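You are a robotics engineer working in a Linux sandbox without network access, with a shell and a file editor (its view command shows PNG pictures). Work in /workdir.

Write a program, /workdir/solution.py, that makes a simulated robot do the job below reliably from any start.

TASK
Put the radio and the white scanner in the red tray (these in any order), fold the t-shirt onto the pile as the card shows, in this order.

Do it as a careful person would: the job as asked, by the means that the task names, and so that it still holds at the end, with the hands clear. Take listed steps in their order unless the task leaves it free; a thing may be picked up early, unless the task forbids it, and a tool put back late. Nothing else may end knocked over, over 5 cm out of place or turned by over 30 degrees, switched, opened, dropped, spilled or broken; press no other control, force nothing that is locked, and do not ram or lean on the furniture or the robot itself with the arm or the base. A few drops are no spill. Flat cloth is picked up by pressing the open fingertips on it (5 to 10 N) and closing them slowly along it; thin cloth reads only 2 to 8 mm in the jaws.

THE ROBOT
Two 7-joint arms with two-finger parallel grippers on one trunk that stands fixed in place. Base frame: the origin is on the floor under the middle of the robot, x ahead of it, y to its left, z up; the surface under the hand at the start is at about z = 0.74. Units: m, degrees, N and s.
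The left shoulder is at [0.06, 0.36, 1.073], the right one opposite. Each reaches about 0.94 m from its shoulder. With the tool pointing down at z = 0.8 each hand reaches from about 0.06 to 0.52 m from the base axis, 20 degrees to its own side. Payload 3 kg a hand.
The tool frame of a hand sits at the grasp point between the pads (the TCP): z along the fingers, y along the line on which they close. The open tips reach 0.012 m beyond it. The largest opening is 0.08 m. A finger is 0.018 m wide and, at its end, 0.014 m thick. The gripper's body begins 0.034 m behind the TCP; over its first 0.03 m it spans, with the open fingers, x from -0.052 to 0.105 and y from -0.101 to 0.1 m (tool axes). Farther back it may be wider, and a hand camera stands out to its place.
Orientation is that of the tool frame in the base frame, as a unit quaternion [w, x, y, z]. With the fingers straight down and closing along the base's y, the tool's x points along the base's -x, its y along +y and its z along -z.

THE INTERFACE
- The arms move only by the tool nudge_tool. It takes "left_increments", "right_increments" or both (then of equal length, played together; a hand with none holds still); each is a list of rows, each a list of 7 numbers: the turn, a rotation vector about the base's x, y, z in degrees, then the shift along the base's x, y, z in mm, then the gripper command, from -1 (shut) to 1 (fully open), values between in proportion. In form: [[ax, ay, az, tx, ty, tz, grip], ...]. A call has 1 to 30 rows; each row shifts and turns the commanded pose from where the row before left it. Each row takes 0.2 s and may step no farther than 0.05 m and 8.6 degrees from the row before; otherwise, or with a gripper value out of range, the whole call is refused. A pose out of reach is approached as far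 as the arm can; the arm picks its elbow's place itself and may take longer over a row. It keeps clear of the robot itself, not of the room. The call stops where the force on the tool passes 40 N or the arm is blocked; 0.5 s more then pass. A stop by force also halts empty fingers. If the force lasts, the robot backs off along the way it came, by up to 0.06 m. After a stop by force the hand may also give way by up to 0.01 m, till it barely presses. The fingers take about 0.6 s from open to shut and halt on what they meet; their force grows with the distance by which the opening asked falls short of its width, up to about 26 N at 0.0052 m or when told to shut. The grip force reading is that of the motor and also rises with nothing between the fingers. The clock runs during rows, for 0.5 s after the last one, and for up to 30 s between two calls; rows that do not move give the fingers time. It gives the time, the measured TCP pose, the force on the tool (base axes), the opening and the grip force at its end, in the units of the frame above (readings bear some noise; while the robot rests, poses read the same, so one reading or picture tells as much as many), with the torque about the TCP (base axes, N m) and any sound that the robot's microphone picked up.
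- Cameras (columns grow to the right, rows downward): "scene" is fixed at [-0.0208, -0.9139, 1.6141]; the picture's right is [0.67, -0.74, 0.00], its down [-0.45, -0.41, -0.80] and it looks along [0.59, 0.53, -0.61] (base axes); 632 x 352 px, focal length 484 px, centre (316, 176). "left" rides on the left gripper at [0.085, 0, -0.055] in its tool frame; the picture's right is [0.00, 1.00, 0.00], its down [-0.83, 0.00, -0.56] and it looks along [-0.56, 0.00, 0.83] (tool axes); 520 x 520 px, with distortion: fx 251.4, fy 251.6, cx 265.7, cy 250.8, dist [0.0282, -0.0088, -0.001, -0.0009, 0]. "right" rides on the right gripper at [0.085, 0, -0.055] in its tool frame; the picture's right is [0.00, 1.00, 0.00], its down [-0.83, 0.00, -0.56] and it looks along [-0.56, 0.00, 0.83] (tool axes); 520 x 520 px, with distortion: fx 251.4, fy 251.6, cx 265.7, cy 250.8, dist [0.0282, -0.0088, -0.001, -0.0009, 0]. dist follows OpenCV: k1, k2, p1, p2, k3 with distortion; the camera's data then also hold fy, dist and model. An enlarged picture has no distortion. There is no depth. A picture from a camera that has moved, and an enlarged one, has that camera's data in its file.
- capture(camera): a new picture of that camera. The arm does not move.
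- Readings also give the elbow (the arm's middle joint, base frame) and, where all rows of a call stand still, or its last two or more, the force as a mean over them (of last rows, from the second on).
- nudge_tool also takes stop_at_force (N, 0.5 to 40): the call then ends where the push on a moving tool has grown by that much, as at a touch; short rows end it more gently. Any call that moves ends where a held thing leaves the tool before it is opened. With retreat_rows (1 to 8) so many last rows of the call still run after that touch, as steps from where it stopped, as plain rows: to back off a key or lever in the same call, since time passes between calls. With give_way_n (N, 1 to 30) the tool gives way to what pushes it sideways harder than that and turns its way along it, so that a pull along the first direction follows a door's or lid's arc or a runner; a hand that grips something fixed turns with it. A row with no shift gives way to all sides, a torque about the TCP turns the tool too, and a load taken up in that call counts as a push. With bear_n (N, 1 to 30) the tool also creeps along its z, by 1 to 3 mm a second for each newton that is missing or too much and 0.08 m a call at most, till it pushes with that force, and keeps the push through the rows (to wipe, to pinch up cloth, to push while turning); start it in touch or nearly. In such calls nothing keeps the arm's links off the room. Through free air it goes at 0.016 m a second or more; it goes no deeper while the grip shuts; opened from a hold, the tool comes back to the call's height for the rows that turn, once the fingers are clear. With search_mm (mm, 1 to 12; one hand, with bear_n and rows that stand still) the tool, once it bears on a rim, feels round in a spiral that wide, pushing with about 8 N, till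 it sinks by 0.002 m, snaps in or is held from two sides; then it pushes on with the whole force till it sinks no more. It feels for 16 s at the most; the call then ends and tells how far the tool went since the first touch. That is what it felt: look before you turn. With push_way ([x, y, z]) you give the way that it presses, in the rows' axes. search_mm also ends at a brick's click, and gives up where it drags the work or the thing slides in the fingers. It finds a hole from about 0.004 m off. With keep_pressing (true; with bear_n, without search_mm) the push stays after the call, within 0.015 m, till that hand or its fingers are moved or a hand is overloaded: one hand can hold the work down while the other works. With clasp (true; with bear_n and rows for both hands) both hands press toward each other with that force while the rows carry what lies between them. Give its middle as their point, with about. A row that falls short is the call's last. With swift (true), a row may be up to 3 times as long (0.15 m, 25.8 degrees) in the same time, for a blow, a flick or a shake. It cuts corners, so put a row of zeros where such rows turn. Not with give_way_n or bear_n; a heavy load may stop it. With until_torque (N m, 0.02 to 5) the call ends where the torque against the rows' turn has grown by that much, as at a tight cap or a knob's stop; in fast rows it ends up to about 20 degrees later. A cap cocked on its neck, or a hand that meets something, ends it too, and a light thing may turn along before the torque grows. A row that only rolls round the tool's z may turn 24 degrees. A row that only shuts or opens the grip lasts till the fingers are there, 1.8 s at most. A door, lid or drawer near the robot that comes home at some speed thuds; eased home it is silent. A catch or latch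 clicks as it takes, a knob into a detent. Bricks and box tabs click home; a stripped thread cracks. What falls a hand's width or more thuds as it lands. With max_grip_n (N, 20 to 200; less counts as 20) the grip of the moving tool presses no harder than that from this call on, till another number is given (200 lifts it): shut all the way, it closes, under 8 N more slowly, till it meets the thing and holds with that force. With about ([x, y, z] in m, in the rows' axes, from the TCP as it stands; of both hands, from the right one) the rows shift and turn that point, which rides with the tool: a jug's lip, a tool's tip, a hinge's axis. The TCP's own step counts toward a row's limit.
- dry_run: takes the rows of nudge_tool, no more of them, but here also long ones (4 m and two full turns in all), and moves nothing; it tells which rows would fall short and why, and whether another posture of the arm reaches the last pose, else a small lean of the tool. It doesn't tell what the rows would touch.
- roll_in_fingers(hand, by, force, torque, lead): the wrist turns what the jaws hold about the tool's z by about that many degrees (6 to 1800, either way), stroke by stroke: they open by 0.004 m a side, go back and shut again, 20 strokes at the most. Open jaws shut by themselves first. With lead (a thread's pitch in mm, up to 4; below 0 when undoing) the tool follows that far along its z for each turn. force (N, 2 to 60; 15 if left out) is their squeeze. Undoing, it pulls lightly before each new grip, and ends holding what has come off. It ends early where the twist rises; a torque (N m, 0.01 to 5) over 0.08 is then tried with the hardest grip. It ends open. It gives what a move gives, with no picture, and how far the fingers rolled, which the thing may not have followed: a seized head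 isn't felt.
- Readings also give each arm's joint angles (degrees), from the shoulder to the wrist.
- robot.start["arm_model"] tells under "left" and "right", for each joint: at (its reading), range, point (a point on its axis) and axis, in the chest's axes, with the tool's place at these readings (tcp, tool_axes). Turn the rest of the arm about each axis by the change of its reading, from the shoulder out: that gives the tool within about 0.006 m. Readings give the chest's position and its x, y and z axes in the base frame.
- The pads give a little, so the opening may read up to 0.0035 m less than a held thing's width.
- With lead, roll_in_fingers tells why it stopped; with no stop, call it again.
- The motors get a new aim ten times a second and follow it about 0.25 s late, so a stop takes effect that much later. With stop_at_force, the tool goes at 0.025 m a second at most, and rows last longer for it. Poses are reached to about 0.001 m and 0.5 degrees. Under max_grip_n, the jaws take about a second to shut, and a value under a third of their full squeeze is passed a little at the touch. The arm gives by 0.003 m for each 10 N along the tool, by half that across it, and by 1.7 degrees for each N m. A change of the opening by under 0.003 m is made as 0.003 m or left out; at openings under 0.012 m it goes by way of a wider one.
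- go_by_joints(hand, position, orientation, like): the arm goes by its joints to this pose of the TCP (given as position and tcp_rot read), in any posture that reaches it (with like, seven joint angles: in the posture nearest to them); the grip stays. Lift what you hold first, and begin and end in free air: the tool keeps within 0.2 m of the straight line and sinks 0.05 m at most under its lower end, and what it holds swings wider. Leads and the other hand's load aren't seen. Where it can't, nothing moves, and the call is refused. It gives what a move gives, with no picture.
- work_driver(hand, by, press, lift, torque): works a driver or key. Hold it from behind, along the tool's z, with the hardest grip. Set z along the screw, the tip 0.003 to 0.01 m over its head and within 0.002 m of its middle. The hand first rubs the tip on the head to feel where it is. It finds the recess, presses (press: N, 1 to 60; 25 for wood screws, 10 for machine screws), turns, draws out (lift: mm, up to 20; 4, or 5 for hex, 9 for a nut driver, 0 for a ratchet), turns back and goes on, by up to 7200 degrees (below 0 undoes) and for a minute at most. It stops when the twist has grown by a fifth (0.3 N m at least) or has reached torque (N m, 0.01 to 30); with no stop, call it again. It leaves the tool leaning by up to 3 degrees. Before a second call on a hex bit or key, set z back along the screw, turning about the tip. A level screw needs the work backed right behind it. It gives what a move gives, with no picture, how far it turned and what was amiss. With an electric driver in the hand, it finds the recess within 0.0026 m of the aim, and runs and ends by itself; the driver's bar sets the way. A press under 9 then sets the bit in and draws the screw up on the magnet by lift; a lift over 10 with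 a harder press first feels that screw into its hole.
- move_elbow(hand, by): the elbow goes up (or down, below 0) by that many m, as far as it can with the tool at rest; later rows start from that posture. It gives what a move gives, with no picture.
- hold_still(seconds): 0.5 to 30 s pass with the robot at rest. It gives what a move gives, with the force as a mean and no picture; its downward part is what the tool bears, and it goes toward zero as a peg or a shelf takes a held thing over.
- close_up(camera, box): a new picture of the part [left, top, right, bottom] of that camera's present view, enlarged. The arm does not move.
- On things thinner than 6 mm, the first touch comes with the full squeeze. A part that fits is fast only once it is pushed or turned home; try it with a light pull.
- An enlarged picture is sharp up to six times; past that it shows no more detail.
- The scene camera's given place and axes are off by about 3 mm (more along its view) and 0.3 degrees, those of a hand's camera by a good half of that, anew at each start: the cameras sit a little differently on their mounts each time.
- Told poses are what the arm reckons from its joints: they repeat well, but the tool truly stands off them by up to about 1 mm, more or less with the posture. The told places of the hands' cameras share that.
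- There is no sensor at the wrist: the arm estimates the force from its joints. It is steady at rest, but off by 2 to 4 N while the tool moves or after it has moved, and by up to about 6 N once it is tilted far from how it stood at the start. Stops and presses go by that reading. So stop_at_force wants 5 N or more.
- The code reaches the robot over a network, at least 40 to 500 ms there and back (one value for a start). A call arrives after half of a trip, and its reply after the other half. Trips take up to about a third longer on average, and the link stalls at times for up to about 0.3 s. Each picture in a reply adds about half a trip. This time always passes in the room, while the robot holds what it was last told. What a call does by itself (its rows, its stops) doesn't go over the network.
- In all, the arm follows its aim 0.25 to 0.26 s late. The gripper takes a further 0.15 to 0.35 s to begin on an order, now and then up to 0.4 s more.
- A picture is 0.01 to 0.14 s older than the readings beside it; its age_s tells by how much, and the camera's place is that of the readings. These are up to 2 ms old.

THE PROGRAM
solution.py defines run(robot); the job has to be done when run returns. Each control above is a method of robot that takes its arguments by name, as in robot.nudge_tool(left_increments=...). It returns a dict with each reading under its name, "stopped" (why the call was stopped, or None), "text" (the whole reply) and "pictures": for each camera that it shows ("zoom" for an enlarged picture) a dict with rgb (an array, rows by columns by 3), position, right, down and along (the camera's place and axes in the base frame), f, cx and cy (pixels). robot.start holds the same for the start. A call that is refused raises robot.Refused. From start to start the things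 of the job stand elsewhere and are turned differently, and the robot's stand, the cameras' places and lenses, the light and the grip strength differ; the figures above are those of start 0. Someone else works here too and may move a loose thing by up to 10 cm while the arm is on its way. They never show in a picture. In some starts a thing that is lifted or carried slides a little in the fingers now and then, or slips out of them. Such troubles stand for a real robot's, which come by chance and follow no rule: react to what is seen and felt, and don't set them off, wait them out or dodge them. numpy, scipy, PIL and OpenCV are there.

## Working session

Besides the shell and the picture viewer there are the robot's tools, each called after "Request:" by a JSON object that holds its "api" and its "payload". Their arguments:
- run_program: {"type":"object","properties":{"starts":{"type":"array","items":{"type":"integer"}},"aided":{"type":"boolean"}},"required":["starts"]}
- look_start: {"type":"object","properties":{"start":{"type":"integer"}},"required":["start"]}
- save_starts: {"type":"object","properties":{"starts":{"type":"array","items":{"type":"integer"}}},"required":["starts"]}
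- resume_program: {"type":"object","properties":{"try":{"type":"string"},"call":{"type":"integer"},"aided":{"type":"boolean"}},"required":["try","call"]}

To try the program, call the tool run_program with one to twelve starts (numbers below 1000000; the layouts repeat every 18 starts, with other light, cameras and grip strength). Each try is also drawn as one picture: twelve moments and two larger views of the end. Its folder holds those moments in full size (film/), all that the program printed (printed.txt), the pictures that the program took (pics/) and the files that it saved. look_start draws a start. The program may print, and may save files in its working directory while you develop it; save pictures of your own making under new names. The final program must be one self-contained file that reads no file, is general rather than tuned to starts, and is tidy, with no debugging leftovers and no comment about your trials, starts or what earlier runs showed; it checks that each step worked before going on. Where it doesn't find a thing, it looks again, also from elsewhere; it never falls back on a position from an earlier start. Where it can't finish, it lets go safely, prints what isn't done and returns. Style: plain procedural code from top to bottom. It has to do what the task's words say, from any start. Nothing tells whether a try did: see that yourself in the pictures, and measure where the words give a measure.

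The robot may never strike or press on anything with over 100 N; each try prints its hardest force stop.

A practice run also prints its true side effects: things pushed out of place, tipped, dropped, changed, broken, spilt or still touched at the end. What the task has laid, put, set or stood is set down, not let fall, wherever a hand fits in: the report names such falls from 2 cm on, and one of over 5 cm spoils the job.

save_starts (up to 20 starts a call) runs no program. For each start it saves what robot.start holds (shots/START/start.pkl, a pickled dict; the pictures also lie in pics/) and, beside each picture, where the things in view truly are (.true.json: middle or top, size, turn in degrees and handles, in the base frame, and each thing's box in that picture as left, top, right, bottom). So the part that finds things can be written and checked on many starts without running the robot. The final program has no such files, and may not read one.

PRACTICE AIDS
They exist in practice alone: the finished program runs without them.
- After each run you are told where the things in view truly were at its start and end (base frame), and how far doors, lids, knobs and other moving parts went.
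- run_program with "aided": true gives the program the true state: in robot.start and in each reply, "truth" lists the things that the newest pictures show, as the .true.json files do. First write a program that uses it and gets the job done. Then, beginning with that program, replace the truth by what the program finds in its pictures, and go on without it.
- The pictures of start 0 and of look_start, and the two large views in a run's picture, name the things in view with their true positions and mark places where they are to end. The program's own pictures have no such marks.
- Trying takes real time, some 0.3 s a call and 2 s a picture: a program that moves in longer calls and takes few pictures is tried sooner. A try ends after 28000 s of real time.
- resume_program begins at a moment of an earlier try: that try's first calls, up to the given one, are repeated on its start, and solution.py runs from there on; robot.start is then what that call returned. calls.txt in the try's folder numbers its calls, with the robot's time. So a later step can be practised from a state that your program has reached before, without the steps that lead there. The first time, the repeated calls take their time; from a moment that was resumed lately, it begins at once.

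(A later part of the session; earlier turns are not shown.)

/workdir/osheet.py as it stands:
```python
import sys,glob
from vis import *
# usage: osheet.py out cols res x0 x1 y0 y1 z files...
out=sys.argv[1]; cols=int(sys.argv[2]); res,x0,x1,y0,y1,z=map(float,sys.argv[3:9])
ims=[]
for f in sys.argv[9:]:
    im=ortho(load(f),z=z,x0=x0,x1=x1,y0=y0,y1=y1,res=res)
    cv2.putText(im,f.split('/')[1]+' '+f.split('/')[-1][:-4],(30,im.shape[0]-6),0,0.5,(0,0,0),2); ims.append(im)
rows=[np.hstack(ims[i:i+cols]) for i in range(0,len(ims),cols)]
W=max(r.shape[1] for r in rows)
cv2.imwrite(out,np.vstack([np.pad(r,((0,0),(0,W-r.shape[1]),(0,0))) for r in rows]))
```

Request:
{"api": "run_program", "payload": {"starts": [0,18,36,54,72,90,108,126,144,162,180,198], "aided": true}}

```text
start 0: the program ran to its end; ended at 82 s after 30 calls; force stops 0; side effects: none; picture: runs/007_start0/film.png
truly, at the start (base frame, m): radio middle [0.536, 0.11, 0.753], turned 100.0 degrees; red tray top [0.52, 0.37, 0.744], turned -90.0 degrees; white scanner middle [0.646, 0.198, 0.751], turned 91.0 degrees; blue t-shirt middle [0.598, -0.207, 0.762], its own corners (two of the hem, then the upper outer ends) [[0.565, -0.283, 0.743], [0.381, -0.166, 0.742], [0.73, 0.066, 0.748], [0.513, -0.348, 0.741]], the middle of its top edge [0.802, -0.24, 0.742], 37% lying open; red tray middle [0.52, 0.37, 0.755], turned -90.0 degrees
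truly, at the end (base frame, m): radio middle [0.467, 0.369, 0.757], turned 90.0 degrees; red tray top [0.52, 0.37, 0.744], turned -90.0 degrees; white scanner middle [0.575, 0.369, 0.755], turned 90.0 degrees; blue t-shirt middle [0.553, -0.079, 0.746], its own corners (two of the hem, then the upper outer ends) [[0.366, 0.279, 0.755], [0.653, 0.253, 0.762], [0.638, -0.265, 0.768], [0.244, -0.226, 0.721]], the middle of its top edge [0.588, -0.355, 0.742], 73% lying open; red tray middle [0.52, 0.37, 0.755], turned -90.0 degrees

start 18: the program ran to its end; ended at 72 s after 30 calls; force stops 0; side effects: none; picture: runs/007_start18/film.png
truly, at the start (base frame, m): radio middle [0.536, 0.11, 0.753], turned 100.0 degrees; red tray top [0.52, 0.37, 0.744], turned -90.0 degrees; white scanner middle [0.646, 0.198, 0.751], turned 91.0 degrees; blue t-shirt middle [0.598, -0.207, 0.762], its own corners (two of the hem, then the upper outer ends) [[0.565, -0.283, 0.743], [0.381, -0.166, 0.742], [0.73, 0.066, 0.748], [0.513, -0.348, 0.741]], the middle of its top edge [0.802, -0.24, 0.742], 37% lying open; red tray middle [0.52, 0.37, 0.755], turned -90.0 degrees
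truly, at the end (base frame, m): radio middle [0.465, 0.371, 0.757], turned 90.0 degrees; red tray top [0.52, 0.37, 0.744], turned -90.0 degrees; white scanner middle [0.575, 0.368, 0.755], turned 91.0 degrees; blue t-shirt middle [0.551, -0.064, 0.749], its own corners (two of the hem, then the upper outer ends) [[0.364, 0.289, 0.745], [0.664, 0.252, 0.757], [0.636, -0.246, 0.787], [0.245, -0.211, 0.738]], the middle of its top edge [0.583, -0.176, 0.746], 67% lying open; red tray middle [0.52, 0.37, 0.755], turned -90.0 degrees

start 36: the program ran to its end; ended at 75 s after 30 calls; force stops 0; side effects: none; picture: runs/007_start36/film.png
truly, at the start (base frame, m): radio middle [0.536, 0.11, 0.753], turned 100.0 degrees; red tray top [0.52, 0.37, 0.744], turned -90.0 degrees; white scanner middle [0.646, 0.198, 0.751], turned 91.0 degrees; blue t-shirt middle [0.598, -0.207, 0.762], its own corners (two of the hem, then the upper outer ends) [[0.565, -0.283, 0.743], [0.381, -0.166, 0.742], [0.73, 0.066, 0.748], [0.513, -0.348, 0.741]], the middle of its top edge [0.802, -0.24, 0.742], 37% lying open; red tray middle [0.52, 0.37, 0.755], turned -90.0 degrees
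truly, at the end (base frame, m): radio middle [0.465, 0.37, 0.757], turned 90.0 degrees; red tray top [0.52, 0.37, 0.744], turned -90.0 degrees; white scanner middle [0.574, 0.371, 0.755], turned 90.0 degrees; blue t-shirt middle [0.557, -0.085, 0.748], its own corners (two of the hem, then the upper outer ends) [[0.363, 0.268, 0.745], [0.661, 0.254, 0.761], [0.639, -0.27, 0.787], [0.258, -0.249, 0.757]], the middle of its top edge [0.595, -0.22, 0.746], 67% lying open; red tray middle [0.52, 0.37, 0.755], turned -90.0 degrees

start 54: the program ran to its end; ended at 74 s after 30 calls; force stops 0; side effects: white scanner was let fall 2 cm into its place; picture: runs/007_start54/film.png
truly, at the start (base frame, m): radio middle [0.536, 0.109, 0.753], turned 100.0 degrees; red tray top [0.52, 0.37, 0.744], turned -90.0 degrees; white scanner middle [0.646, 0.198, 0.751], turned 91.0 degrees; blue t-shirt middle [0.598, -0.207, 0.762], its own corners (two of the hem, then the upper outer ends) [[0.565, -0.284, 0.743], [0.381, -0.167, 0.742], [0.73, 0.066, 0.748], [0.513, -0.348, 0.741]], the middle of its top edge [0.802, -0.241, 0.742], 37% lying open; red tray middle [0.52, 0.37, 0.755], turned -90.0 degrees
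truly, at the end (base frame, m): radio middle [0.465, 0.37, 0.757], turned 91.0 degrees; red tray top [0.52, 0.37, 0.744], turned -90.0 degrees; white scanner middle [0.64, 0.195, 0.751], turned 94.0 degrees; blue t-shirt middle [0.553, -0.072, 0.75], its own corners (two of the hem, then the upper outer ends) [[0.363, 0.279, 0.746], [0.677, 0.255, 0.763], [0.637, -0.247, 0.782], [0.25, -0.24, 0.745]], the middle of its top edge [0.588, -0.198, 0.746], 68% lying open; red tray middle [0.52, 0.37, 0.755], turned -90.0 degrees

start 72: the program ran to its end; ended at 76 s after 30 calls; force stops 0; side effects: none; picture: runs/007_start72/film.png
truly, at the start (base frame, m): radio middle [0.536, 0.109, 0.753], turned 100.0 degrees; red tray top [0.52, 0.37, 0.744], turned -90.0 degrees; white scanner middle [0.646, 0.198, 0.751], turned 91.0 degrees; blue t-shirt middle [0.598, -0.207, 0.762], its own corners (two of the hem, then the upper outer ends) [[0.565, -0.284, 0.743], [0.381, -0.167, 0.742], [0.73, 0.066, 0.748], [0.513, -0.348, 0.741]], the middle of its top edge [0.802, -0.241, 0.742], 37% lying open; red tray middle [0.52, 0.37, 0.755], turned -90.0 degrees
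truly, at the end (base frame, m): radio middle [0.536, 0.113, 0.753], turned 103.0 degrees; red tray top [0.52, 0.37, 0.744], turned -90.0 degrees; white scanner middle [0.575, 0.369, 0.755], turned 90.0 degrees; blue t-shirt middle [0.564, -0.087, 0.751], its own corners (two of the hem, then the upper outer ends) [[0.373, 0.257, 0.751], [0.652, 0.254, 0.756], [0.635, -0.274, 0.781], [0.308, -0.258, 0.757]], the middle of its top edge [0.6, -0.211, 0.75], 64% lying open; red tray middle [0.52, 0.37, 0.755], turned -90.0 degrees

start 90: the program ran to its end; ended at 74 s after 30 calls; force stops 0; side effects: cs scanner was dropped, not set down; white scanner was let fall 6 cm into its place; picture: runs/007_start90/film.png
truly, at the start (base frame, m): radio middle [0.536, 0.109, 0.753], turned 100.0 degrees; red tray top [0.52, 0.37, 0.744], turned -90.0 degrees; white scanner middle [0.646, 0.198, 0.751], turned 91.0 degrees; blue t-shirt middle [0.598, -0.207, 0.762], its own corners (two of the hem, then the upper outer ends) [[0.565, -0.284, 0.743], [0.381, -0.167, 0.742], [0.73, 0.066, 0.748], [0.513, -0.348, 0.741]], the middle of its top edge [0.802, -0.241, 0.742], 37% lying open; red tray middle [0.52, 0.37, 0.755], turned -90.0 degrees
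truly, at the end (base frame, m): radio middle [0.465, 0.371, 0.757], turned 90.0 degrees; red tray top [0.52, 0.37, 0.744], turned -90.0 degrees; white scanner middle [0.642, 0.197, 0.751], turned 92.0 degrees; blue t-shirt middle [0.562, -0.071, 0.752], its own corners (two of the hem, then the upper outer ends) [[0.367, 0.269, 0.752], [0.665, 0.256, 0.782], [0.639, -0.257, 0.782], [0.284, -0.252, 0.752]], the middle of its top edge [0.596, -0.181, 0.768], 64% lying open; red tray middle [0.52, 0.37, 0.755], turned -90.0 degrees

start 108: the program ran to its end; ended at 73 s after 30 calls; force stops 0; side effects: none; picture: runs/007_start108/film.png
truly, at the start (base frame, m): radio middle [0.536, 0.109, 0.753], turned 100.0 degrees; red tray top [0.52, 0.37, 0.744], turned -90.0 degrees; white scanner middle [0.646, 0.198, 0.751], turned 91.0 degrees; blue t-shirt middle [0.598, -0.207, 0.762], its own corners (two of the hem, then the upper outer ends) [[0.565, -0.284, 0.743], [0.381, -0.167, 0.742], [0.73, 0.066, 0.748], [0.513, -0.348, 0.741]], the middle of its top edge [0.802, -0.241, 0.742], 37% lying open; red tray middle [0.52, 0.37, 0.755], turned -90.0 degrees
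truly, at the end (base frame, m): radio middle [0.465, 0.369, 0.757], turned 91.0 degrees; red tray top [0.52, 0.37, 0.744], turned -90.0 degrees; white scanner middle [0.574, 0.369, 0.755], turned 90.0 degrees; blue t-shirt middle [0.549, -0.077, 0.747], its own corners (two of the hem, then the upper outer ends) [[0.367, 0.281, 0.749], [0.652, 0.251, 0.759], [0.602, -0.245, 0.764], [0.24, -0.226, 0.717]], the middle of its top edge [0.581, -0.319, 0.748], 73% lying open; red tray middle [0.52, 0.37, 0.755], turned -90.0 degrees

start 126: the program ran to its end; ended at 81 s after 30 calls; force stops 0; side effects: none; picture: runs/007_start126/film.png
truly, at the start (base frame, m): radio middle [0.536, 0.11, 0.753], turned 100.0 degrees; red tray top [0.52, 0.37, 0.744], turned -90.0 degrees; white scanner middle [0.646, 0.198, 0.751], turned 91.0 degrees; blue t-shirt middle [0.598, -0.207, 0.762], its own corners (two of the hem, then the upper outer ends) [[0.565, -0.283, 0.743], [0.381, -0.166, 0.742], [0.73, 0.066, 0.748], [0.513, -0.348, 0.741]], the middle of its top edge [0.802, -0.24, 0.742], 37% lying open; red tray middle [0.52, 0.37, 0.755], turned -90.0 degrees
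truly, at the end (base frame, m): radio middle [0.466, 0.37, 0.757], turned 90.0 degrees; red tray top [0.52, 0.37, 0.744], turned -90.0 degrees; white scanner middle [0.576, 0.37, 0.755], turned 91.0 degrees; blue t-shirt middle [0.548, -0.057, 0.748], its own corners (two of the hem, then the upper outer ends) [[0.369, 0.297, 0.75], [0.666, 0.254, 0.756], [0.597, -0.216, 0.781], [0.238, -0.201, 0.733]], the middle of its top edge [0.569, -0.177, 0.746], 67% lying open; red tray middle [0.52, 0.37, 0.755], turned -90.0 degrees

start 144: the program ran to its end; ended at 73 s after 30 calls; force stops 0; side effects: white scanner was let fall 2 cm into its place; picture: runs/007_start144/film.png
truly, at the start (base frame, m): radio middle [0.536, 0.109, 0.753], turned 100.0 degrees; red tray top [0.52, 0.37, 0.744], turned -90.0 degrees; white scanner middle [0.646, 0.198, 0.751], turned 91.0 degrees; blue t-shirt middle [0.598, -0.207, 0.762], its own corners (two of the hem, then the upper outer ends) [[0.565, -0.284, 0.743], [0.381, -0.167, 0.742], [0.73, 0.066, 0.748], [0.513, -0.348, 0.741]], the middle of its top edge [0.802, -0.241, 0.742], 37% lying open; red tray middle [0.52, 0.37, 0.755], turned -90.0 degrees
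truly, at the end (base frame, m): radio middle [0.463, 0.37, 0.757], turned 90.0 degrees; red tray top [0.52, 0.37, 0.744], turned -90.0 degrees; white scanner middle [0.639, 0.197, 0.751], turned 96.0 degrees; blue t-shirt middle [0.552, -0.084, 0.749], its own corners (two of the hem, then the upper outer ends) [[0.362, 0.269, 0.746], [0.67, 0.253, 0.768], [0.596, -0.257, 0.776], [0.274, -0.263, 0.741]], the middle of its top edge [0.583, -0.32, 0.742], 70% lying open; red tray middle [0.52, 0.37, 0.755], turned -90.0 degrees

start 162: the program ran to its end; ended at 69 s after 30 calls; force stops 0; side effects: none; picture: runs/007_start162/film.png
truly, at the start (base frame, m): radio middle [0.536, 0.11, 0.753], turned 100.0 degrees; red tray top [0.52, 0.37, 0.744], turned -90.0 degrees; white scanner middle [0.646, 0.198, 0.751], turned 91.0 degrees; blue t-shirt middle [0.598, -0.207, 0.762], its own corners (two of the hem, then the upper outer ends) [[0.565, -0.283, 0.743], [0.381, -0.166, 0.742], [0.73, 0.066, 0.748], [0.513, -0.348, 0.741]], the middle of its top edge [0.802, -0.24, 0.742], 37% lying open; red tray middle [0.52, 0.37, 0.755], turned -90.0 degrees
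truly, at the end (base frame, m): radio middle [0.465, 0.369, 0.757], turned 91.0 degrees; red tray top [0.52, 0.37, 0.744], turned -90.0 degrees; white scanner middle [0.573, 0.37, 0.755], turned 90.0 degrees; blue t-shirt middle [0.551, -0.071, 0.749], its own corners (two of the hem, then the upper outer ends) [[0.362, 0.282, 0.754], [0.667, 0.254, 0.756], [0.594, -0.21, 0.764], [0.278, -0.238, 0.743]], the middle of its top edge [0.585, -0.303, 0.742], 70% lying open; red tray middle [0.52, 0.37, 0.755], turned -90.0 degrees

start 180: the program ran to its end; ended at 74 s after 30 calls; force stops 0; side effects: none; picture: runs/007_start180/film.png
truly, at the start (base frame, m): radio middle [0.536, 0.11, 0.753], turned 100.0 degrees; red tray top [0.52, 0.37, 0.744], turned -90.0 degrees; white scanner middle [0.646, 0.198, 0.751], turned 91.0 degrees; blue t-shirt middle [0.598, -0.207, 0.762], its own corners (two of the hem, then the upper outer ends) [[0.565, -0.283, 0.743], [0.381, -0.166, 0.742], [0.73, 0.066, 0.748], [0.513, -0.348, 0.741]], the middle of its top edge [0.802, -0.24, 0.742], 37% lying open; red tray middle [0.52, 0.37, 0.755], turned -90.0 degrees
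truly, at the end (base frame, m): radio middle [0.464, 0.371, 0.757], turned 91.0 degrees; red tray top [0.52, 0.37, 0.744], turned -90.0 degrees; white scanner middle [0.575, 0.37, 0.755], turned 90.0 degrees; blue t-shirt middle [0.561, -0.09, 0.749], its own corners (two of the hem, then the upper outer ends) [[0.366, 0.258, 0.755], [0.656, 0.253, 0.753], [0.604, -0.251, 0.772], [0.332, -0.249, 0.741]], the middle of its top edge [0.596, -0.33, 0.742], 69% lying open; red tray middle [0.52, 0.37, 0.755], turned -90.0 degrees

start 198: the program ran to its end; ended at 76 s after 30 calls; force stops 0; side effects: none; picture: runs/007_start198/film.png
truly, at the start (base frame, m): radio middle [0.536, 0.109, 0.753], turned 100.0 degrees; red tray top [0.52, 0.37, 0.744], turned -90.0 degrees; white scanner middle [0.646, 0.198, 0.751], turned 91.0 degrees; blue t-shirt middle [0.598, -0.207, 0.762], its own corners (two of the hem, then the upper outer ends) [[0.565, -0.284, 0.743], [0.381, -0.167, 0.742], [0.73, 0.066, 0.748], [0.513, -0.348, 0.741]], the middle of its top edge [0.802, -0.241, 0.742], 37% lying open; red tray middle [0.52, 0.37, 0.755], turned -90.0 degrees
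truly, at the end (base frame, m): radio middle [0.467, 0.372, 0.757], turned 90.0 degrees; red tray top [0.52, 0.37, 0.744], turned -90.0 degrees; white scanner middle [0.576, 0.371, 0.755], turned 90.0 degrees; blue t-shirt middle [0.55, -0.067, 0.751], its own corners (two of the hem, then the upper outer ends) [[0.369, 0.28, 0.755], [0.667, 0.251, 0.758], [0.565, -0.16, 0.771], [0.294, -0.243, 0.745]], the middle of its top edge [0.579, -0.202, 0.745], 63% lying open; red tray middle [0.52, 0.37, 0.755], turned -90.0 degrees
```

```bash
cd /workdir; cut -c1-170 runs/007_start36/log.txt | tail -n +13; python3 osheet.py tmp/a.png 4 0.0019 0.2 0.95 -0.52 0.35 0.742 $(for k in 0 18 36 54 72 90 108 126 144 162 180 198; do ls runs/007_start$k/pics/*right.png | tail -n 1; done)
```

```text
up           t=22.1 real=25 l [0.575 0.369 0.912] F[0.8, 0.8, -0.3] o0.0638 r [ 0.655 -0.189  1.111] F[0.6, -0.5, -0.1] o0.0802 
park         t=25.2 real=28 l [0.45  0.421 0.999] F[1.4, 0.3, -0.2] o0.0498 r [ 0.703 -0.026  0.95 ] F[0.6, 1.2, 0.3] o0.0502 
pinch near   t=27.1 real=34 l [0.45  0.421 1.   ] F[2.1, 2.1, 0.5] o0.0498 r [0.753 0.024 0.761] F[-0.2, 1.0, 0.5] o0.0502 
pinch press  t=28.4 real=51 l [0.45  0.421 1.   ] F[2.1, 2.1, 0.3] o0.0498 r [0.754 0.025 0.756] F[-2.1, -0.2, 3.5] o0.0502 
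pinch shut   t=36.6 real=149 l [0.45  0.421 1.   ] F[2.0, 2.3, 0.6] o0.0498 r [0.754 0.025 0.756] F[0.2, 0.8, 2.1] o0.0034 
carryT       t=40.5 real=203 l [0.399 0.1   0.92 ] F[0.9, 1.5, 0.4] o0.0498 r [ 0.65  -0.404  1.018] F[-0.2, -0.2, -1.5] o0.0030 
pinch near   t=43.0 real=228 l [ 0.414 -0.156  0.76 ] F[2.4, 1.2, -0.9] o0.0498 r [ 0.65  -0.404  1.018] F[-0.5, 1.4, -1.8] o0.0030 
pinch press  t=44.3 real=242 l [ 0.415 -0.157  0.755] F[2.1, 1.5, 2.7] o0.0498 r [ 0.65  -0.404  1.018] F[-0.9, 1.2, -1.9] o0.0030 
pinch shut   t=52.2 real=313 l [ 0.415 -0.157  0.755] F[1.9, 1.7, 3.2] o0.0030 r [ 0.65  -0.404  1.018] F[-0.7, 1.2, -1.9] o0.0030 
lift         t=58.2 real=378 l [0.24  0.196 1.278] F[1.5, 0.9, 0.0] o0.0030 r [ 0.309 -0.287  1.346] F[0.2, 0.9, -1.1] o0.0030 
lay          t=63.9 real=439 l [0.806 0.229 0.819] F[-0.4, -0.5, -1.6] o0.0030 r [ 0.86 -0.27  0.85] F[-0.1, 0.6, -0.8] o0.0034 
fold         t=67.5 real=476 l [0.67  0.231 0.777] F[2.7, 0.8, 1.4] o0.0030 r [ 0.606 -0.269  0.773] F[2.1, 0.9, 0.2] o0.0030 
open         t=69.2 real=494 l [0.67  0.231 0.777] F[2.7, 0.8, 1.6] o0.0300 r [ 0.605 -0.269  0.773] F[1.4, 0.9, 0.6] o0.0300 
up           t=70.7 real=505 l [0.655 0.231 0.86 ] F[0.6, 0.5, 0.1] o0.0300 r [ 0.59  -0.27   0.857] F[0.0, 0.4, -0.7] o0.0300 
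survey       t=74.0 real=507 l [0.45  0.45  1.102] F[1.2, 0.7, -0.7] o0.0802 r [ 0.58 -0.1   1.28] F[0.5, -0.2, 0.2] o0.0802 
```

View /workdir/tmp/a.png

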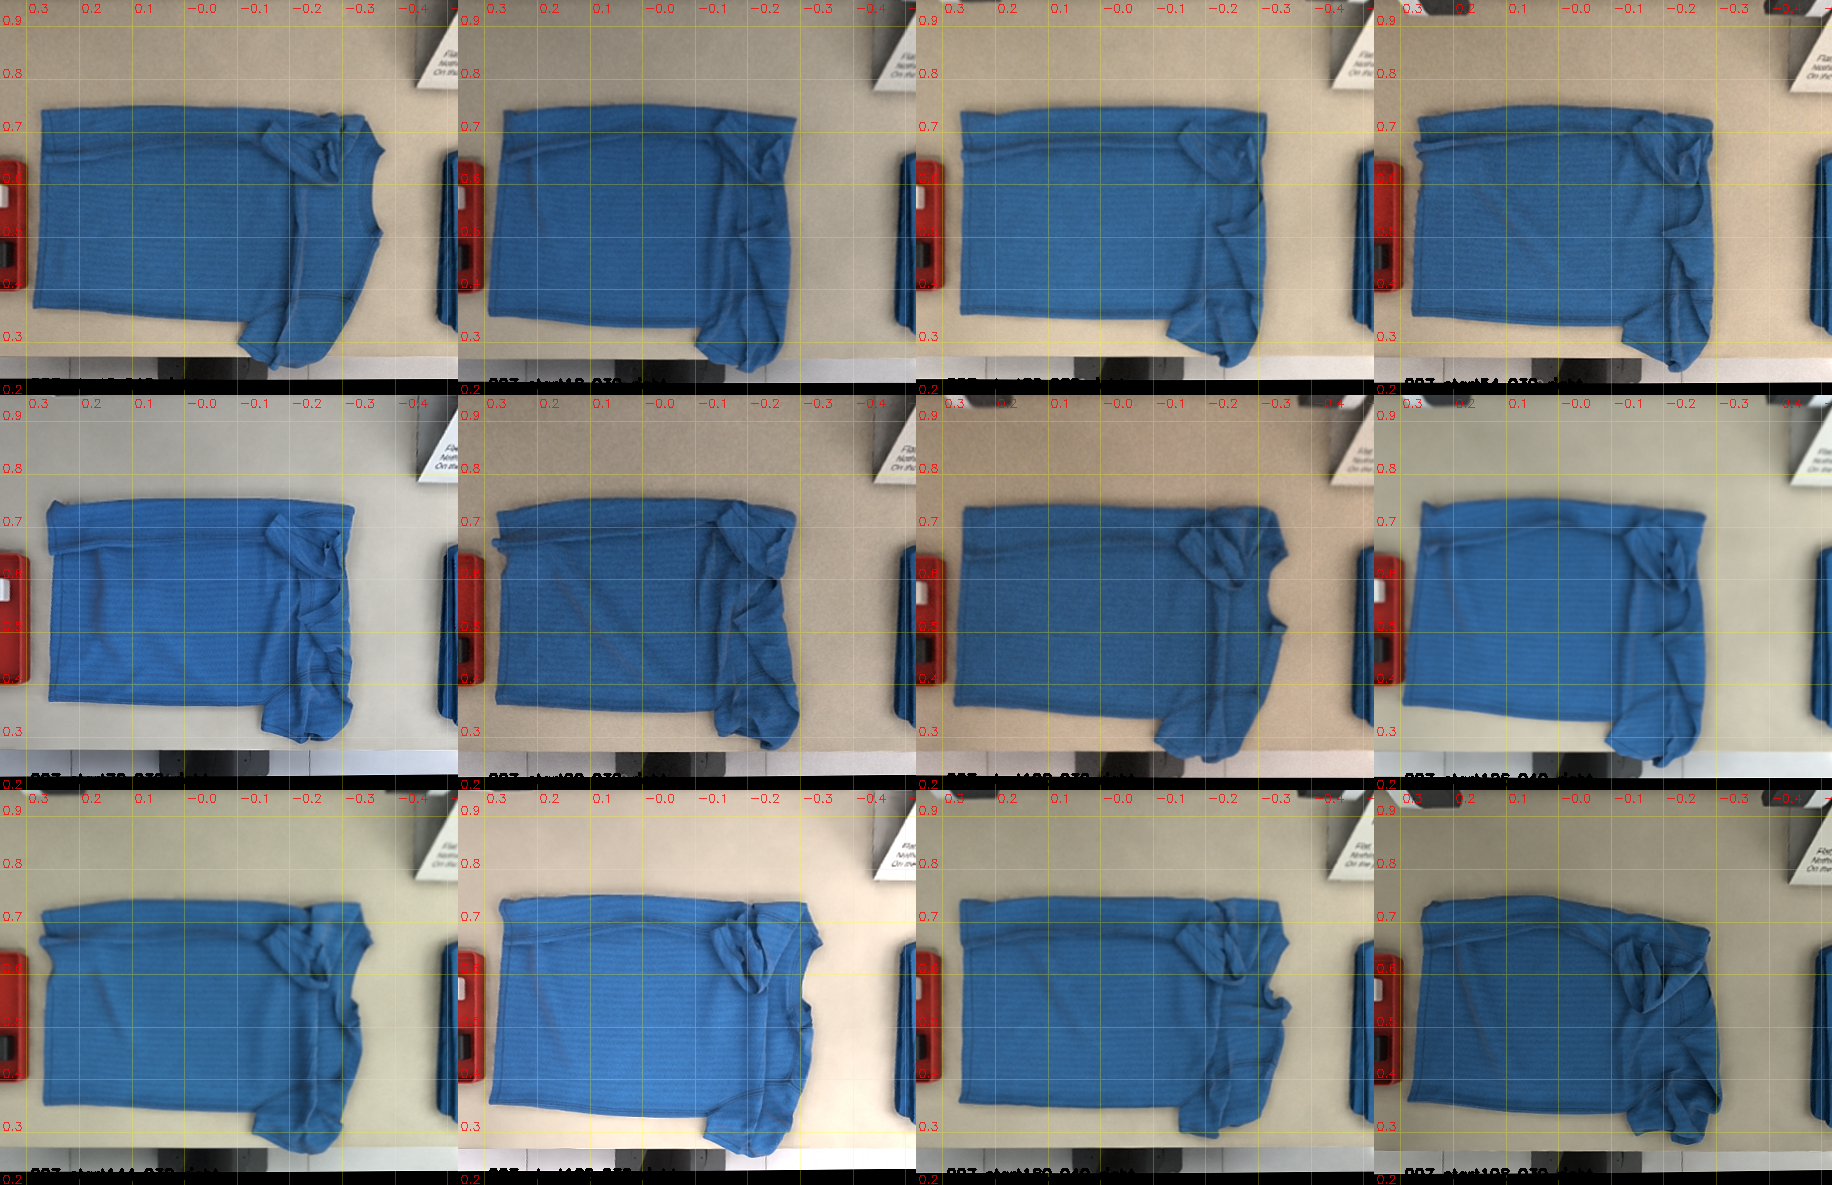

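```bash
cd /workdir; ls; cat lib.py; cat exp.py; ls runs
```

```text
exp.py
lib.py
osheet.py
pics
runs
sheet.py
shots
solution.py
start0
tmp
vis.py
import numpy as np, time, cv2
from scipy.spatial.transform import Rotation as Rot, Slerp
TABLE=0.74
DOWN=Rot.from_quat([0,1,0,0])
SH={'left':np.array([0.06,0.36,1.073]),'right':np.array([0.06,-0.36,1.073])}
S={}
def init(robot):
    S['robot']=robot; S['r']=robot.start; S['t']=time.time()
    S['grip']={h:(1.0 if robot.start[h+'_opening']>0.07 else -1.0 if robot.start[h+'_opening']<0.02 else robot.start[h+'_opening']/0.04-1) for h in SH}
def pos(h): return np.array(S['r'][h+'_position'])
def rot(h):
    q=S['r'][h+'_tcp_rot']; return Rot.from_quat([*q[1:],q[0]])
def ori(yaw=0,lean=0,toward=0):
    """fingers down, turned by yaw about z; tips lean by `lean` toward compass direction `toward`"""
    a=np.radians(toward)
    return Rot.from_rotvec(np.radians(lean)*np.array([np.sin(a),-np.cos(a),0]))*Rot.from_euler('z',yaw,degrees=True)*DOWN
def log(tag):
    r=S['r']
    print('%-12s t=%.1f real=%.0f'%(tag,r['clock'],time.time()-S['t']),*['%s %s F%s o%.4f'%(h[0],np.round(pos(h),3),r[h+'_wrist_force'],r[h+'_opening']) for h in SH],r['stopped'] or '',file=open('log.txt','a'))
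def play(paths,tag='',**kw):
    """paths: hand -> list of (p,R,grip), one per row"""
    n=len(next(iter(paths.values())))
    for i in range(0,n,30):
        args={}
        for h,path in paths.items():
            p,R=(pos(h),rot(h)) if i==0 else path[i-1][:2]
            rows=[]
            for q,Q,g in path[i:i+30]:
                rows.append([*map(float,(Q*R.inv()).as_rotvec(degrees=True)),*map(float,(np.array(q)-p)*1000),float(g)]); p,R=np.array(q),Q
            args[h+'_increments']=rows; S['grip'][h]=rows[-1][6]
        S['r']=S['robot'].nudge_tool(**args,**kw); log(tag)
        if S['r']['stopped']: break
    return S['r']
def move(tag='',step=0.045,rows=1,left=None,right=None,**kw):
    """left/right: list of waypoints (p,R,grip) with None = keep; equal counts"""
    W={h:w for h,w in (('left',left),('right',right)) if w is not None}
    W={h:([w] if isinstance(w,tuple) else w) for h,w in W.items()}
    cur={h:(pos(h),rot(h),S['grip'][h]) for h in W}; paths={h:[] for h in W}
    for k in range(len(next(iter(W.values())))):
        nxt={h:tuple(c if w is None else w for c,w in zip(cur[h],list(W[h][k])+[None]*3)) for h in W}
        n=max(rows,*[int(np.ceil(max(np.linalg.norm(np.array(nxt[h][0])-cur[h][0])/step,np.degrees((nxt[h][1]*cur[h][1].inv()).magnitude())/8))) for h in W])
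        for h in W:
            p0,R0,g0=cur[h]; p1,R1,g1=nxt[h]; rv=(R1*R0.inv()).as_rotvec()
            for i in range(1,n+1):
                t=i/n; paths[h].append((np.array(p0)*(1-t)+np.array(p1)*t,Rot.from_rotvec(rv*t)*R0,g0*(1-t)+g1*t))
        cur=nxt
    return play(paths,tag,**kw)
def snap(cam):
    r=S['robot'].capture(camera=cam)
    if 'truth' in r:
        for t in r['truth']:
            if t['name']=='blue t-shirt': open('truth.txt','a').write('%s %s\n'%(r.get('clock',S['r']['clock']),t))
    return r['pictures'][cam]
def truth(name):
    return [t for t in S['robot'].start['truth'] if t['name']==name and 'centre' in t][0]
def stow():
    tray=truth('red tray')['centre']
    for name,dx in (('radio',-0.055),('white scanner',0.055)):
        t=truth(name); c=np.array(t['centre']); yaw=(t['yaw']+90)%180-90
        R=ori(yaw)
        move('above',left=(c+[0,0,0.12],R,1)); move('down',left=([*c[:2],0.756],R,1))
        move('shut',left=(None,None,-1),rows=1)
        yaw2=90 if yaw>45 else -90 if yaw<-45 else 0
        g=np.array([tray[0]+dx,tray[1],0.762])
        move('carry',left=[([*c[:2],0.85],),(g+[0,0,0.09],ori(yaw2)),(g,)])
        move('open',left=(None,None,0.6)); move('up',left=(g+[0,0,0.15],))
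def g(w): return w/0.04-1
def unit(a): return np.array([np.cos(np.radians(a)),np.sin(np.radians(a)),0])
def ang(v): return np.degrees(np.arctan2(v[1],v[0]))
def lean_for(h,p):
    d=np.hypot(*(np.array(p[:2])-SH[h][:2]))
    return float(np.interp(d,[0.77,0.84,0.87],[0,20,35])),ang(np.array(p[:2])-SH[h][:2])
def note(*a): print(*a,file=open('log.txt','a'))
def pinch(tag='pinch',w=0.05,z=0.7535,**hands):
    """hands: h=(xy,R); from above"""
    W={}
    for h,(p,R) in hands.items():
        W[h]=[([p[0],p[1],z+0.05],R,g(w)),([p[0],p[1],z+0.007],)]
    move(tag+' near',**W)
    play({h:[([p[0],p[1],z+0.002],R,g(w)),([p[0],p[1],z],R,g(w)),([p[0],p[1],z],R,g(w))] for h,(p,R) in hands.items()},tag+' press')
    for k in range(3):
        r=play({h:[(pos(h)+[0,0,1e-4*(i%2)],rot(h),g(w*k)) for i,k in enumerate((0.75,0.5,0.25,0.0,0) if k==0 else (0,))]+[(pos(h),rot(h),-1)] for h in hands},tag+' shut')
        if not r['stopped']: break
def survey(h,x=0.5,y=-0.1,z=1.28,other=None):
    W={h:([x,y,z],ori(0,15,180),1)}
    if other: W['left' if h=='right' else 'right']=other
    move('survey',**W)
    return snap(h)
def release(w=0.03,up=0.08,**hands):
    move('open',**{h:(None,None,g(w)) for h in hands})
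    move('up',**{h:[(pos(h)+np.array(d),),(pos(h)+np.array(d)+[0,0,up],)] for h,d in hands.items()},step=0.03)
import os, itertools
def run(robot):
    init(robot)
    k=(int(os.getcwd().split('start')[-1])//18)%12
    kind,lag,dspan=list(itertools.product(('in','cuff'),(0.0,0.07,0.14),(0.0,-0.03)))[k]
    note(kind,lag,dspan)
    stow()
    sh=truth('blue t-shirt'); tray=truth('red tray')['centre']
    xe=tray[0]-0.245; dy=tray[1]-0.37
    H=np.array(sh['own_corners'][1]); T=np.array(sh['own_corners'][2])
    a=ang(T-H)-33.6
    if kind=='in': pT=T+0.045*unit(a-41)+0.016*unit(a-131); uT,vT=0.15,0.29
    else: pT=T+0.017*unit(a-41)+0.025*unit(a-131); uT,vT=0.174,0.307
    pH=H+0.03*unit(a+45)+0.017*unit(a-45); uH,vH=0.65,0.223
    l,t=lean_for('right',pT)
    RT=ori(a+45,l,a+45)
    move('park',left=([0.45,0.42,1.0],ori(0),g(0.05)),right=([pT[0]-0.05,pT[1]-0.05,0.95],RT,g(0.05)))
    pinch(right=(pT,RT))
    RH=ori(min(a+45,ang(pH-SH['left'])+100))
    move('carryT',right=[(pos('right')+[0,0,0.08],),([T[0]-0.08,T[1]-0.47,1.02],ori(-60))],left=[(None,),([0.4,0.1,0.92],RH)])
    pinch(left=(pH,RH))
    yH=0.26+dy-0.03; yT=yH-(uH-uT)-dspan; dv=vT-vH
    xn=max(0.365,xe+0.07); xc=xn+0.24; xf=xc+0.14
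    x0=xn-0.09; sk=lag*0.5
    R=ori(-90)
    move('lift',left=[(pos('left')+[0,0.02,0.1],),([xe+0.12,yH-0.12,1.1],ori(-45)),([x0-lag/2,yH-sk,1.38],R),([x0-lag/2,yH-sk,1.28],)],
         right=[(pos('right')+[0,0,0.03],),([xe+0.25,yT-0.05,1.25],),([x0+lag/2,yT-sk*0.5,1.38+dv],R),([x0+lag/2,yT-sk*0.5,1.28+dv],)])
    RL=ori(-90,30,0)
    xH=xc+vH-0.022; xT=xc+vT-0.035
    move('lay',left=[([xH-0.22-lag,yH-sk*0.5,1.0],),([xH-0.04-lag,yH-sk*0.3,0.85],RL),([xH,yH,0.82],)],
         right=[([xT-0.26,yT-sk*0.25,1.05],),([xT-0.03,yT,0.87],RL),([xT,yT,0.85],)],step=0.035)
    snap('scene')
    rH=vH-0.14; rT=vT-0.14
    pl=[];pr=[]
    for th in (80,110,140,165):
        c,s=np.cos(np.radians(th)),np.sin(np.radians(th))
        Rk=ori(-90,(110-th)*0.3,0)
        pl.append(([xf+(rH-0.005)*c,yH,0.757+0.85*rH*s],Rk)); pr.append(([xf+(rT-0.005)*c,yT,0.757+0.7*rT*s-(0.012 if th>160 else 0)],Rk))
    move('fold',left=pl,right=pr,step=0.03)
    snap('scene')
    release(left=[-0.015,0,0.005],right=[-0.015,0,0.005])
    survey('right',x=0.58,y=-0.1+dy,other=([0.45,0.45,1.1],ori(0),1))
    snap('scene')
002_start0
003_start0
004_start0
004_start2
004_start3
005_start0
006_start0
006_start108
006_start126
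006_start144
006_start162
006_start18
006_start180
006_start198
006_start36
006_start54
006_start72
006_start90
007_start0
007_start108
007_start126
007_start144
007_start162
007_start18
007_start180
007_start198
007_start36
007_start54
007_start72
007_start90
```

View /workdir/start0/pics/000_scene.png

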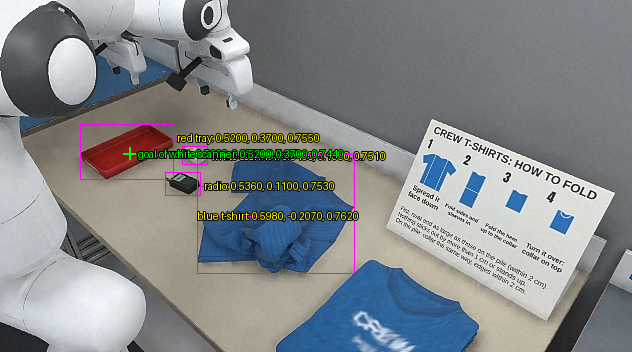

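```bash
cd /workdir; cat vis.py osheet.py sheet.py; ls tmp | head -80; ls runs/003_start0 runs/003_start0/pics runs/003_start0/film runs/004_start0/pics; ls shots/0 shots/0/pics; nproc; free -g
```

```text
import cv2, json, numpy as np
def load(path):
    d=json.load(open(path.replace('.png','.json')))
    d={k:(np.array(v) if isinstance(v,list) else v) for k,v in d.items()}
    d['rgb']=cv2.imread(path)[:,:,::-1].copy()
    return d
def project(pic,P):
    d=np.asarray(P,float)-pic['position']
    z=d@pic['along']; x=d@pic['right']/z; y=d@pic['down']/z
    if pic.get('dist') is not None:
        k1,k2,p1,p2,k3=pic['dist']; r2=np.minimum(x*x+y*y,2.5); g=1+k1*r2+k2*r2**2+k3*r2**3
        x,y=x*g+2*p1*x*y+p2*(r2+2*x*x), y*g+p1*(r2+2*y*y)+2*p2*x*y
    u=pic['f']*x+pic['cx']; v=pic.get('fy',pic['f'])*y+pic['cy']
    u=np.where(z>0.01,u,-1e4)
    return np.stack([u,v],-1)
def ortho(pic,z=0.742,x0=0.1,x1=1.1,y0=-0.9,y1=0.7,res=0.0015,grid=True):
    xs=np.arange(x1,x0,-res); ys=np.arange(y1,y0,-res)
    X,Y=np.meshgrid(xs,ys,indexing='ij')
    uv=project(pic,np.stack([X,Y,np.full_like(X,z)],-1)).astype(np.float32)
    im=cv2.remap(pic['rgb'][:,:,::-1],uv[...,0],uv[...,1],cv2.INTER_CUBIC)
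    if grid:
        ov=im.copy()
        for x in np.arange(np.ceil(x0*10)/10,x1,0.1):
            r=int(round((x1-x)/res)); cv2.line(ov,(0,r),(im.shape[1],r),(0,255,255),1); cv2.putText(im,'%.1f'%x,(2,r-2),0,0.4,(0,0,255),1)
        for y in np.arange(np.ceil(y0*10)/10,y1,0.1):
            c=int(round((y1-y)/res)); cv2.line(ov,(c,0),(c,im.shape[0]),(0,255,255),1); cv2.putText(im,'%.1f'%y,(c+2,12),0,0.4,(0,0,255),1)
        im=cv2.addWeighted(im,0.75,ov,0.25,0)
    return im
import sys,glob
from vis import *
# usage: osheet.py out cols res x0 x1 y0 y1 z files...
out=sys.argv[1]; cols=int(sys.argv[2]); res,x0,x1,y0,y1,z=map(float,sys.argv[3:9])
ims=[]
for f in sys.argv[9:]:
    im=ortho(load(f),z=z,x0=x0,x1=x1,y0=y0,y1=y1,res=res)
    cv2.putText(im,f.split('/')[1]+' '+f.split('/')[-1][:-4],(30,im.shape[0]-6),0,0.5,(0,0,0),2); ims.append(im)
rows=[np.hstack(ims[i:i+cols]) for i in range(0,len(ims),cols)]
W=max(r.shape[1] for r in rows)
cv2.imwrite(out,np.vstack([np.pad(r,((0,0),(0,W-r.shape[1]),(0,0))) for r in rows]))
import sys,cv2,numpy as np,glob
# usage: sheet.py out cols height files...
out,cols,H=sys.argv[1],int(sys.argv[2]),int(sys.argv[3])
ims=[]
for f in sys.argv[4:]:
    im=cv2.imread(f); im=cv2.resize(im,(int(im.shape[1]*H/im.shape[0]),H),interpolation=cv2.INTER_AREA)
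    cv2.putText(im,f.split('/')[-1][:-4],(4,16),0,0.5,(0,255,255),1); ims.append(im)
rows=[np.hstack(ims[i:i+cols]) for i in range(0,len(ims),cols)]
W=max(r.shape[1] for r in rows)
cv2.imwrite(out,np.vstack([np.pad(r,((0,0),(0,W-r.shape[1]),(0,0))) for r in rows]))
a.png
all_left0.png
all_left1.png
all_right0.png
all_right1.png
all_scene0.png
all_scene1.png
b.png
c.png
runs/003_start0:
calls.txt
film
film.png
pics
printed.txt
solution.py

runs/003_start0/film:
00_0s.png
01_7s.png
02_13s.png
03_19s.png
04_25s.png
05_32s.png
06_40s.png
07_54s.png
08_57s.png
09_62s.png
10_65s.png
11_66s.png

runs/003_start0/pics:
000_left.json
000_left.png
000_right.json
000_right.png
000_scene.json
000_scene.png
019_scene.json
019_scene.png
021_left.json
021_left.png
024_left.json
024_left.png
026_right.json
026_right.png
029_right.json
029_right.png
031_scene.json
031_scene.png
032_left.json
032_left.png
033_right.json
033_right.png
035_scene.json
035_scene.png
037_scene.json
037_scene.png
038_left.json
038_left.png
039_right.json
039_right.png

runs/004_start0/pics:
000_left.json
000_left.png
000_right.json
000_right.png
000_scene.json
000_scene.png
022_right.json
022_right.png
025_scene.json
025_scene.png
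027_left.json
027_left.png
033_left.json
033_left.png
036_scene.json
036_scene.png
038_scene.json
038_scene.png
041_scene.json
041_scene.png
046_right.json
046_right.png
047_scene.json
047_scene.png
shots/0:
pics
start.pkl

shots/0/pics:
000_left.json
000_left.png
000_left.true.json
000_right.json
000_right.png
000_right.true.json
000_scene.json
000_scene.png
000_scene.true.json
2
               total        used        free      shared  buff/cache   available
Mem:               3           0           3           0           0           3
Swap:              0           0           0
```

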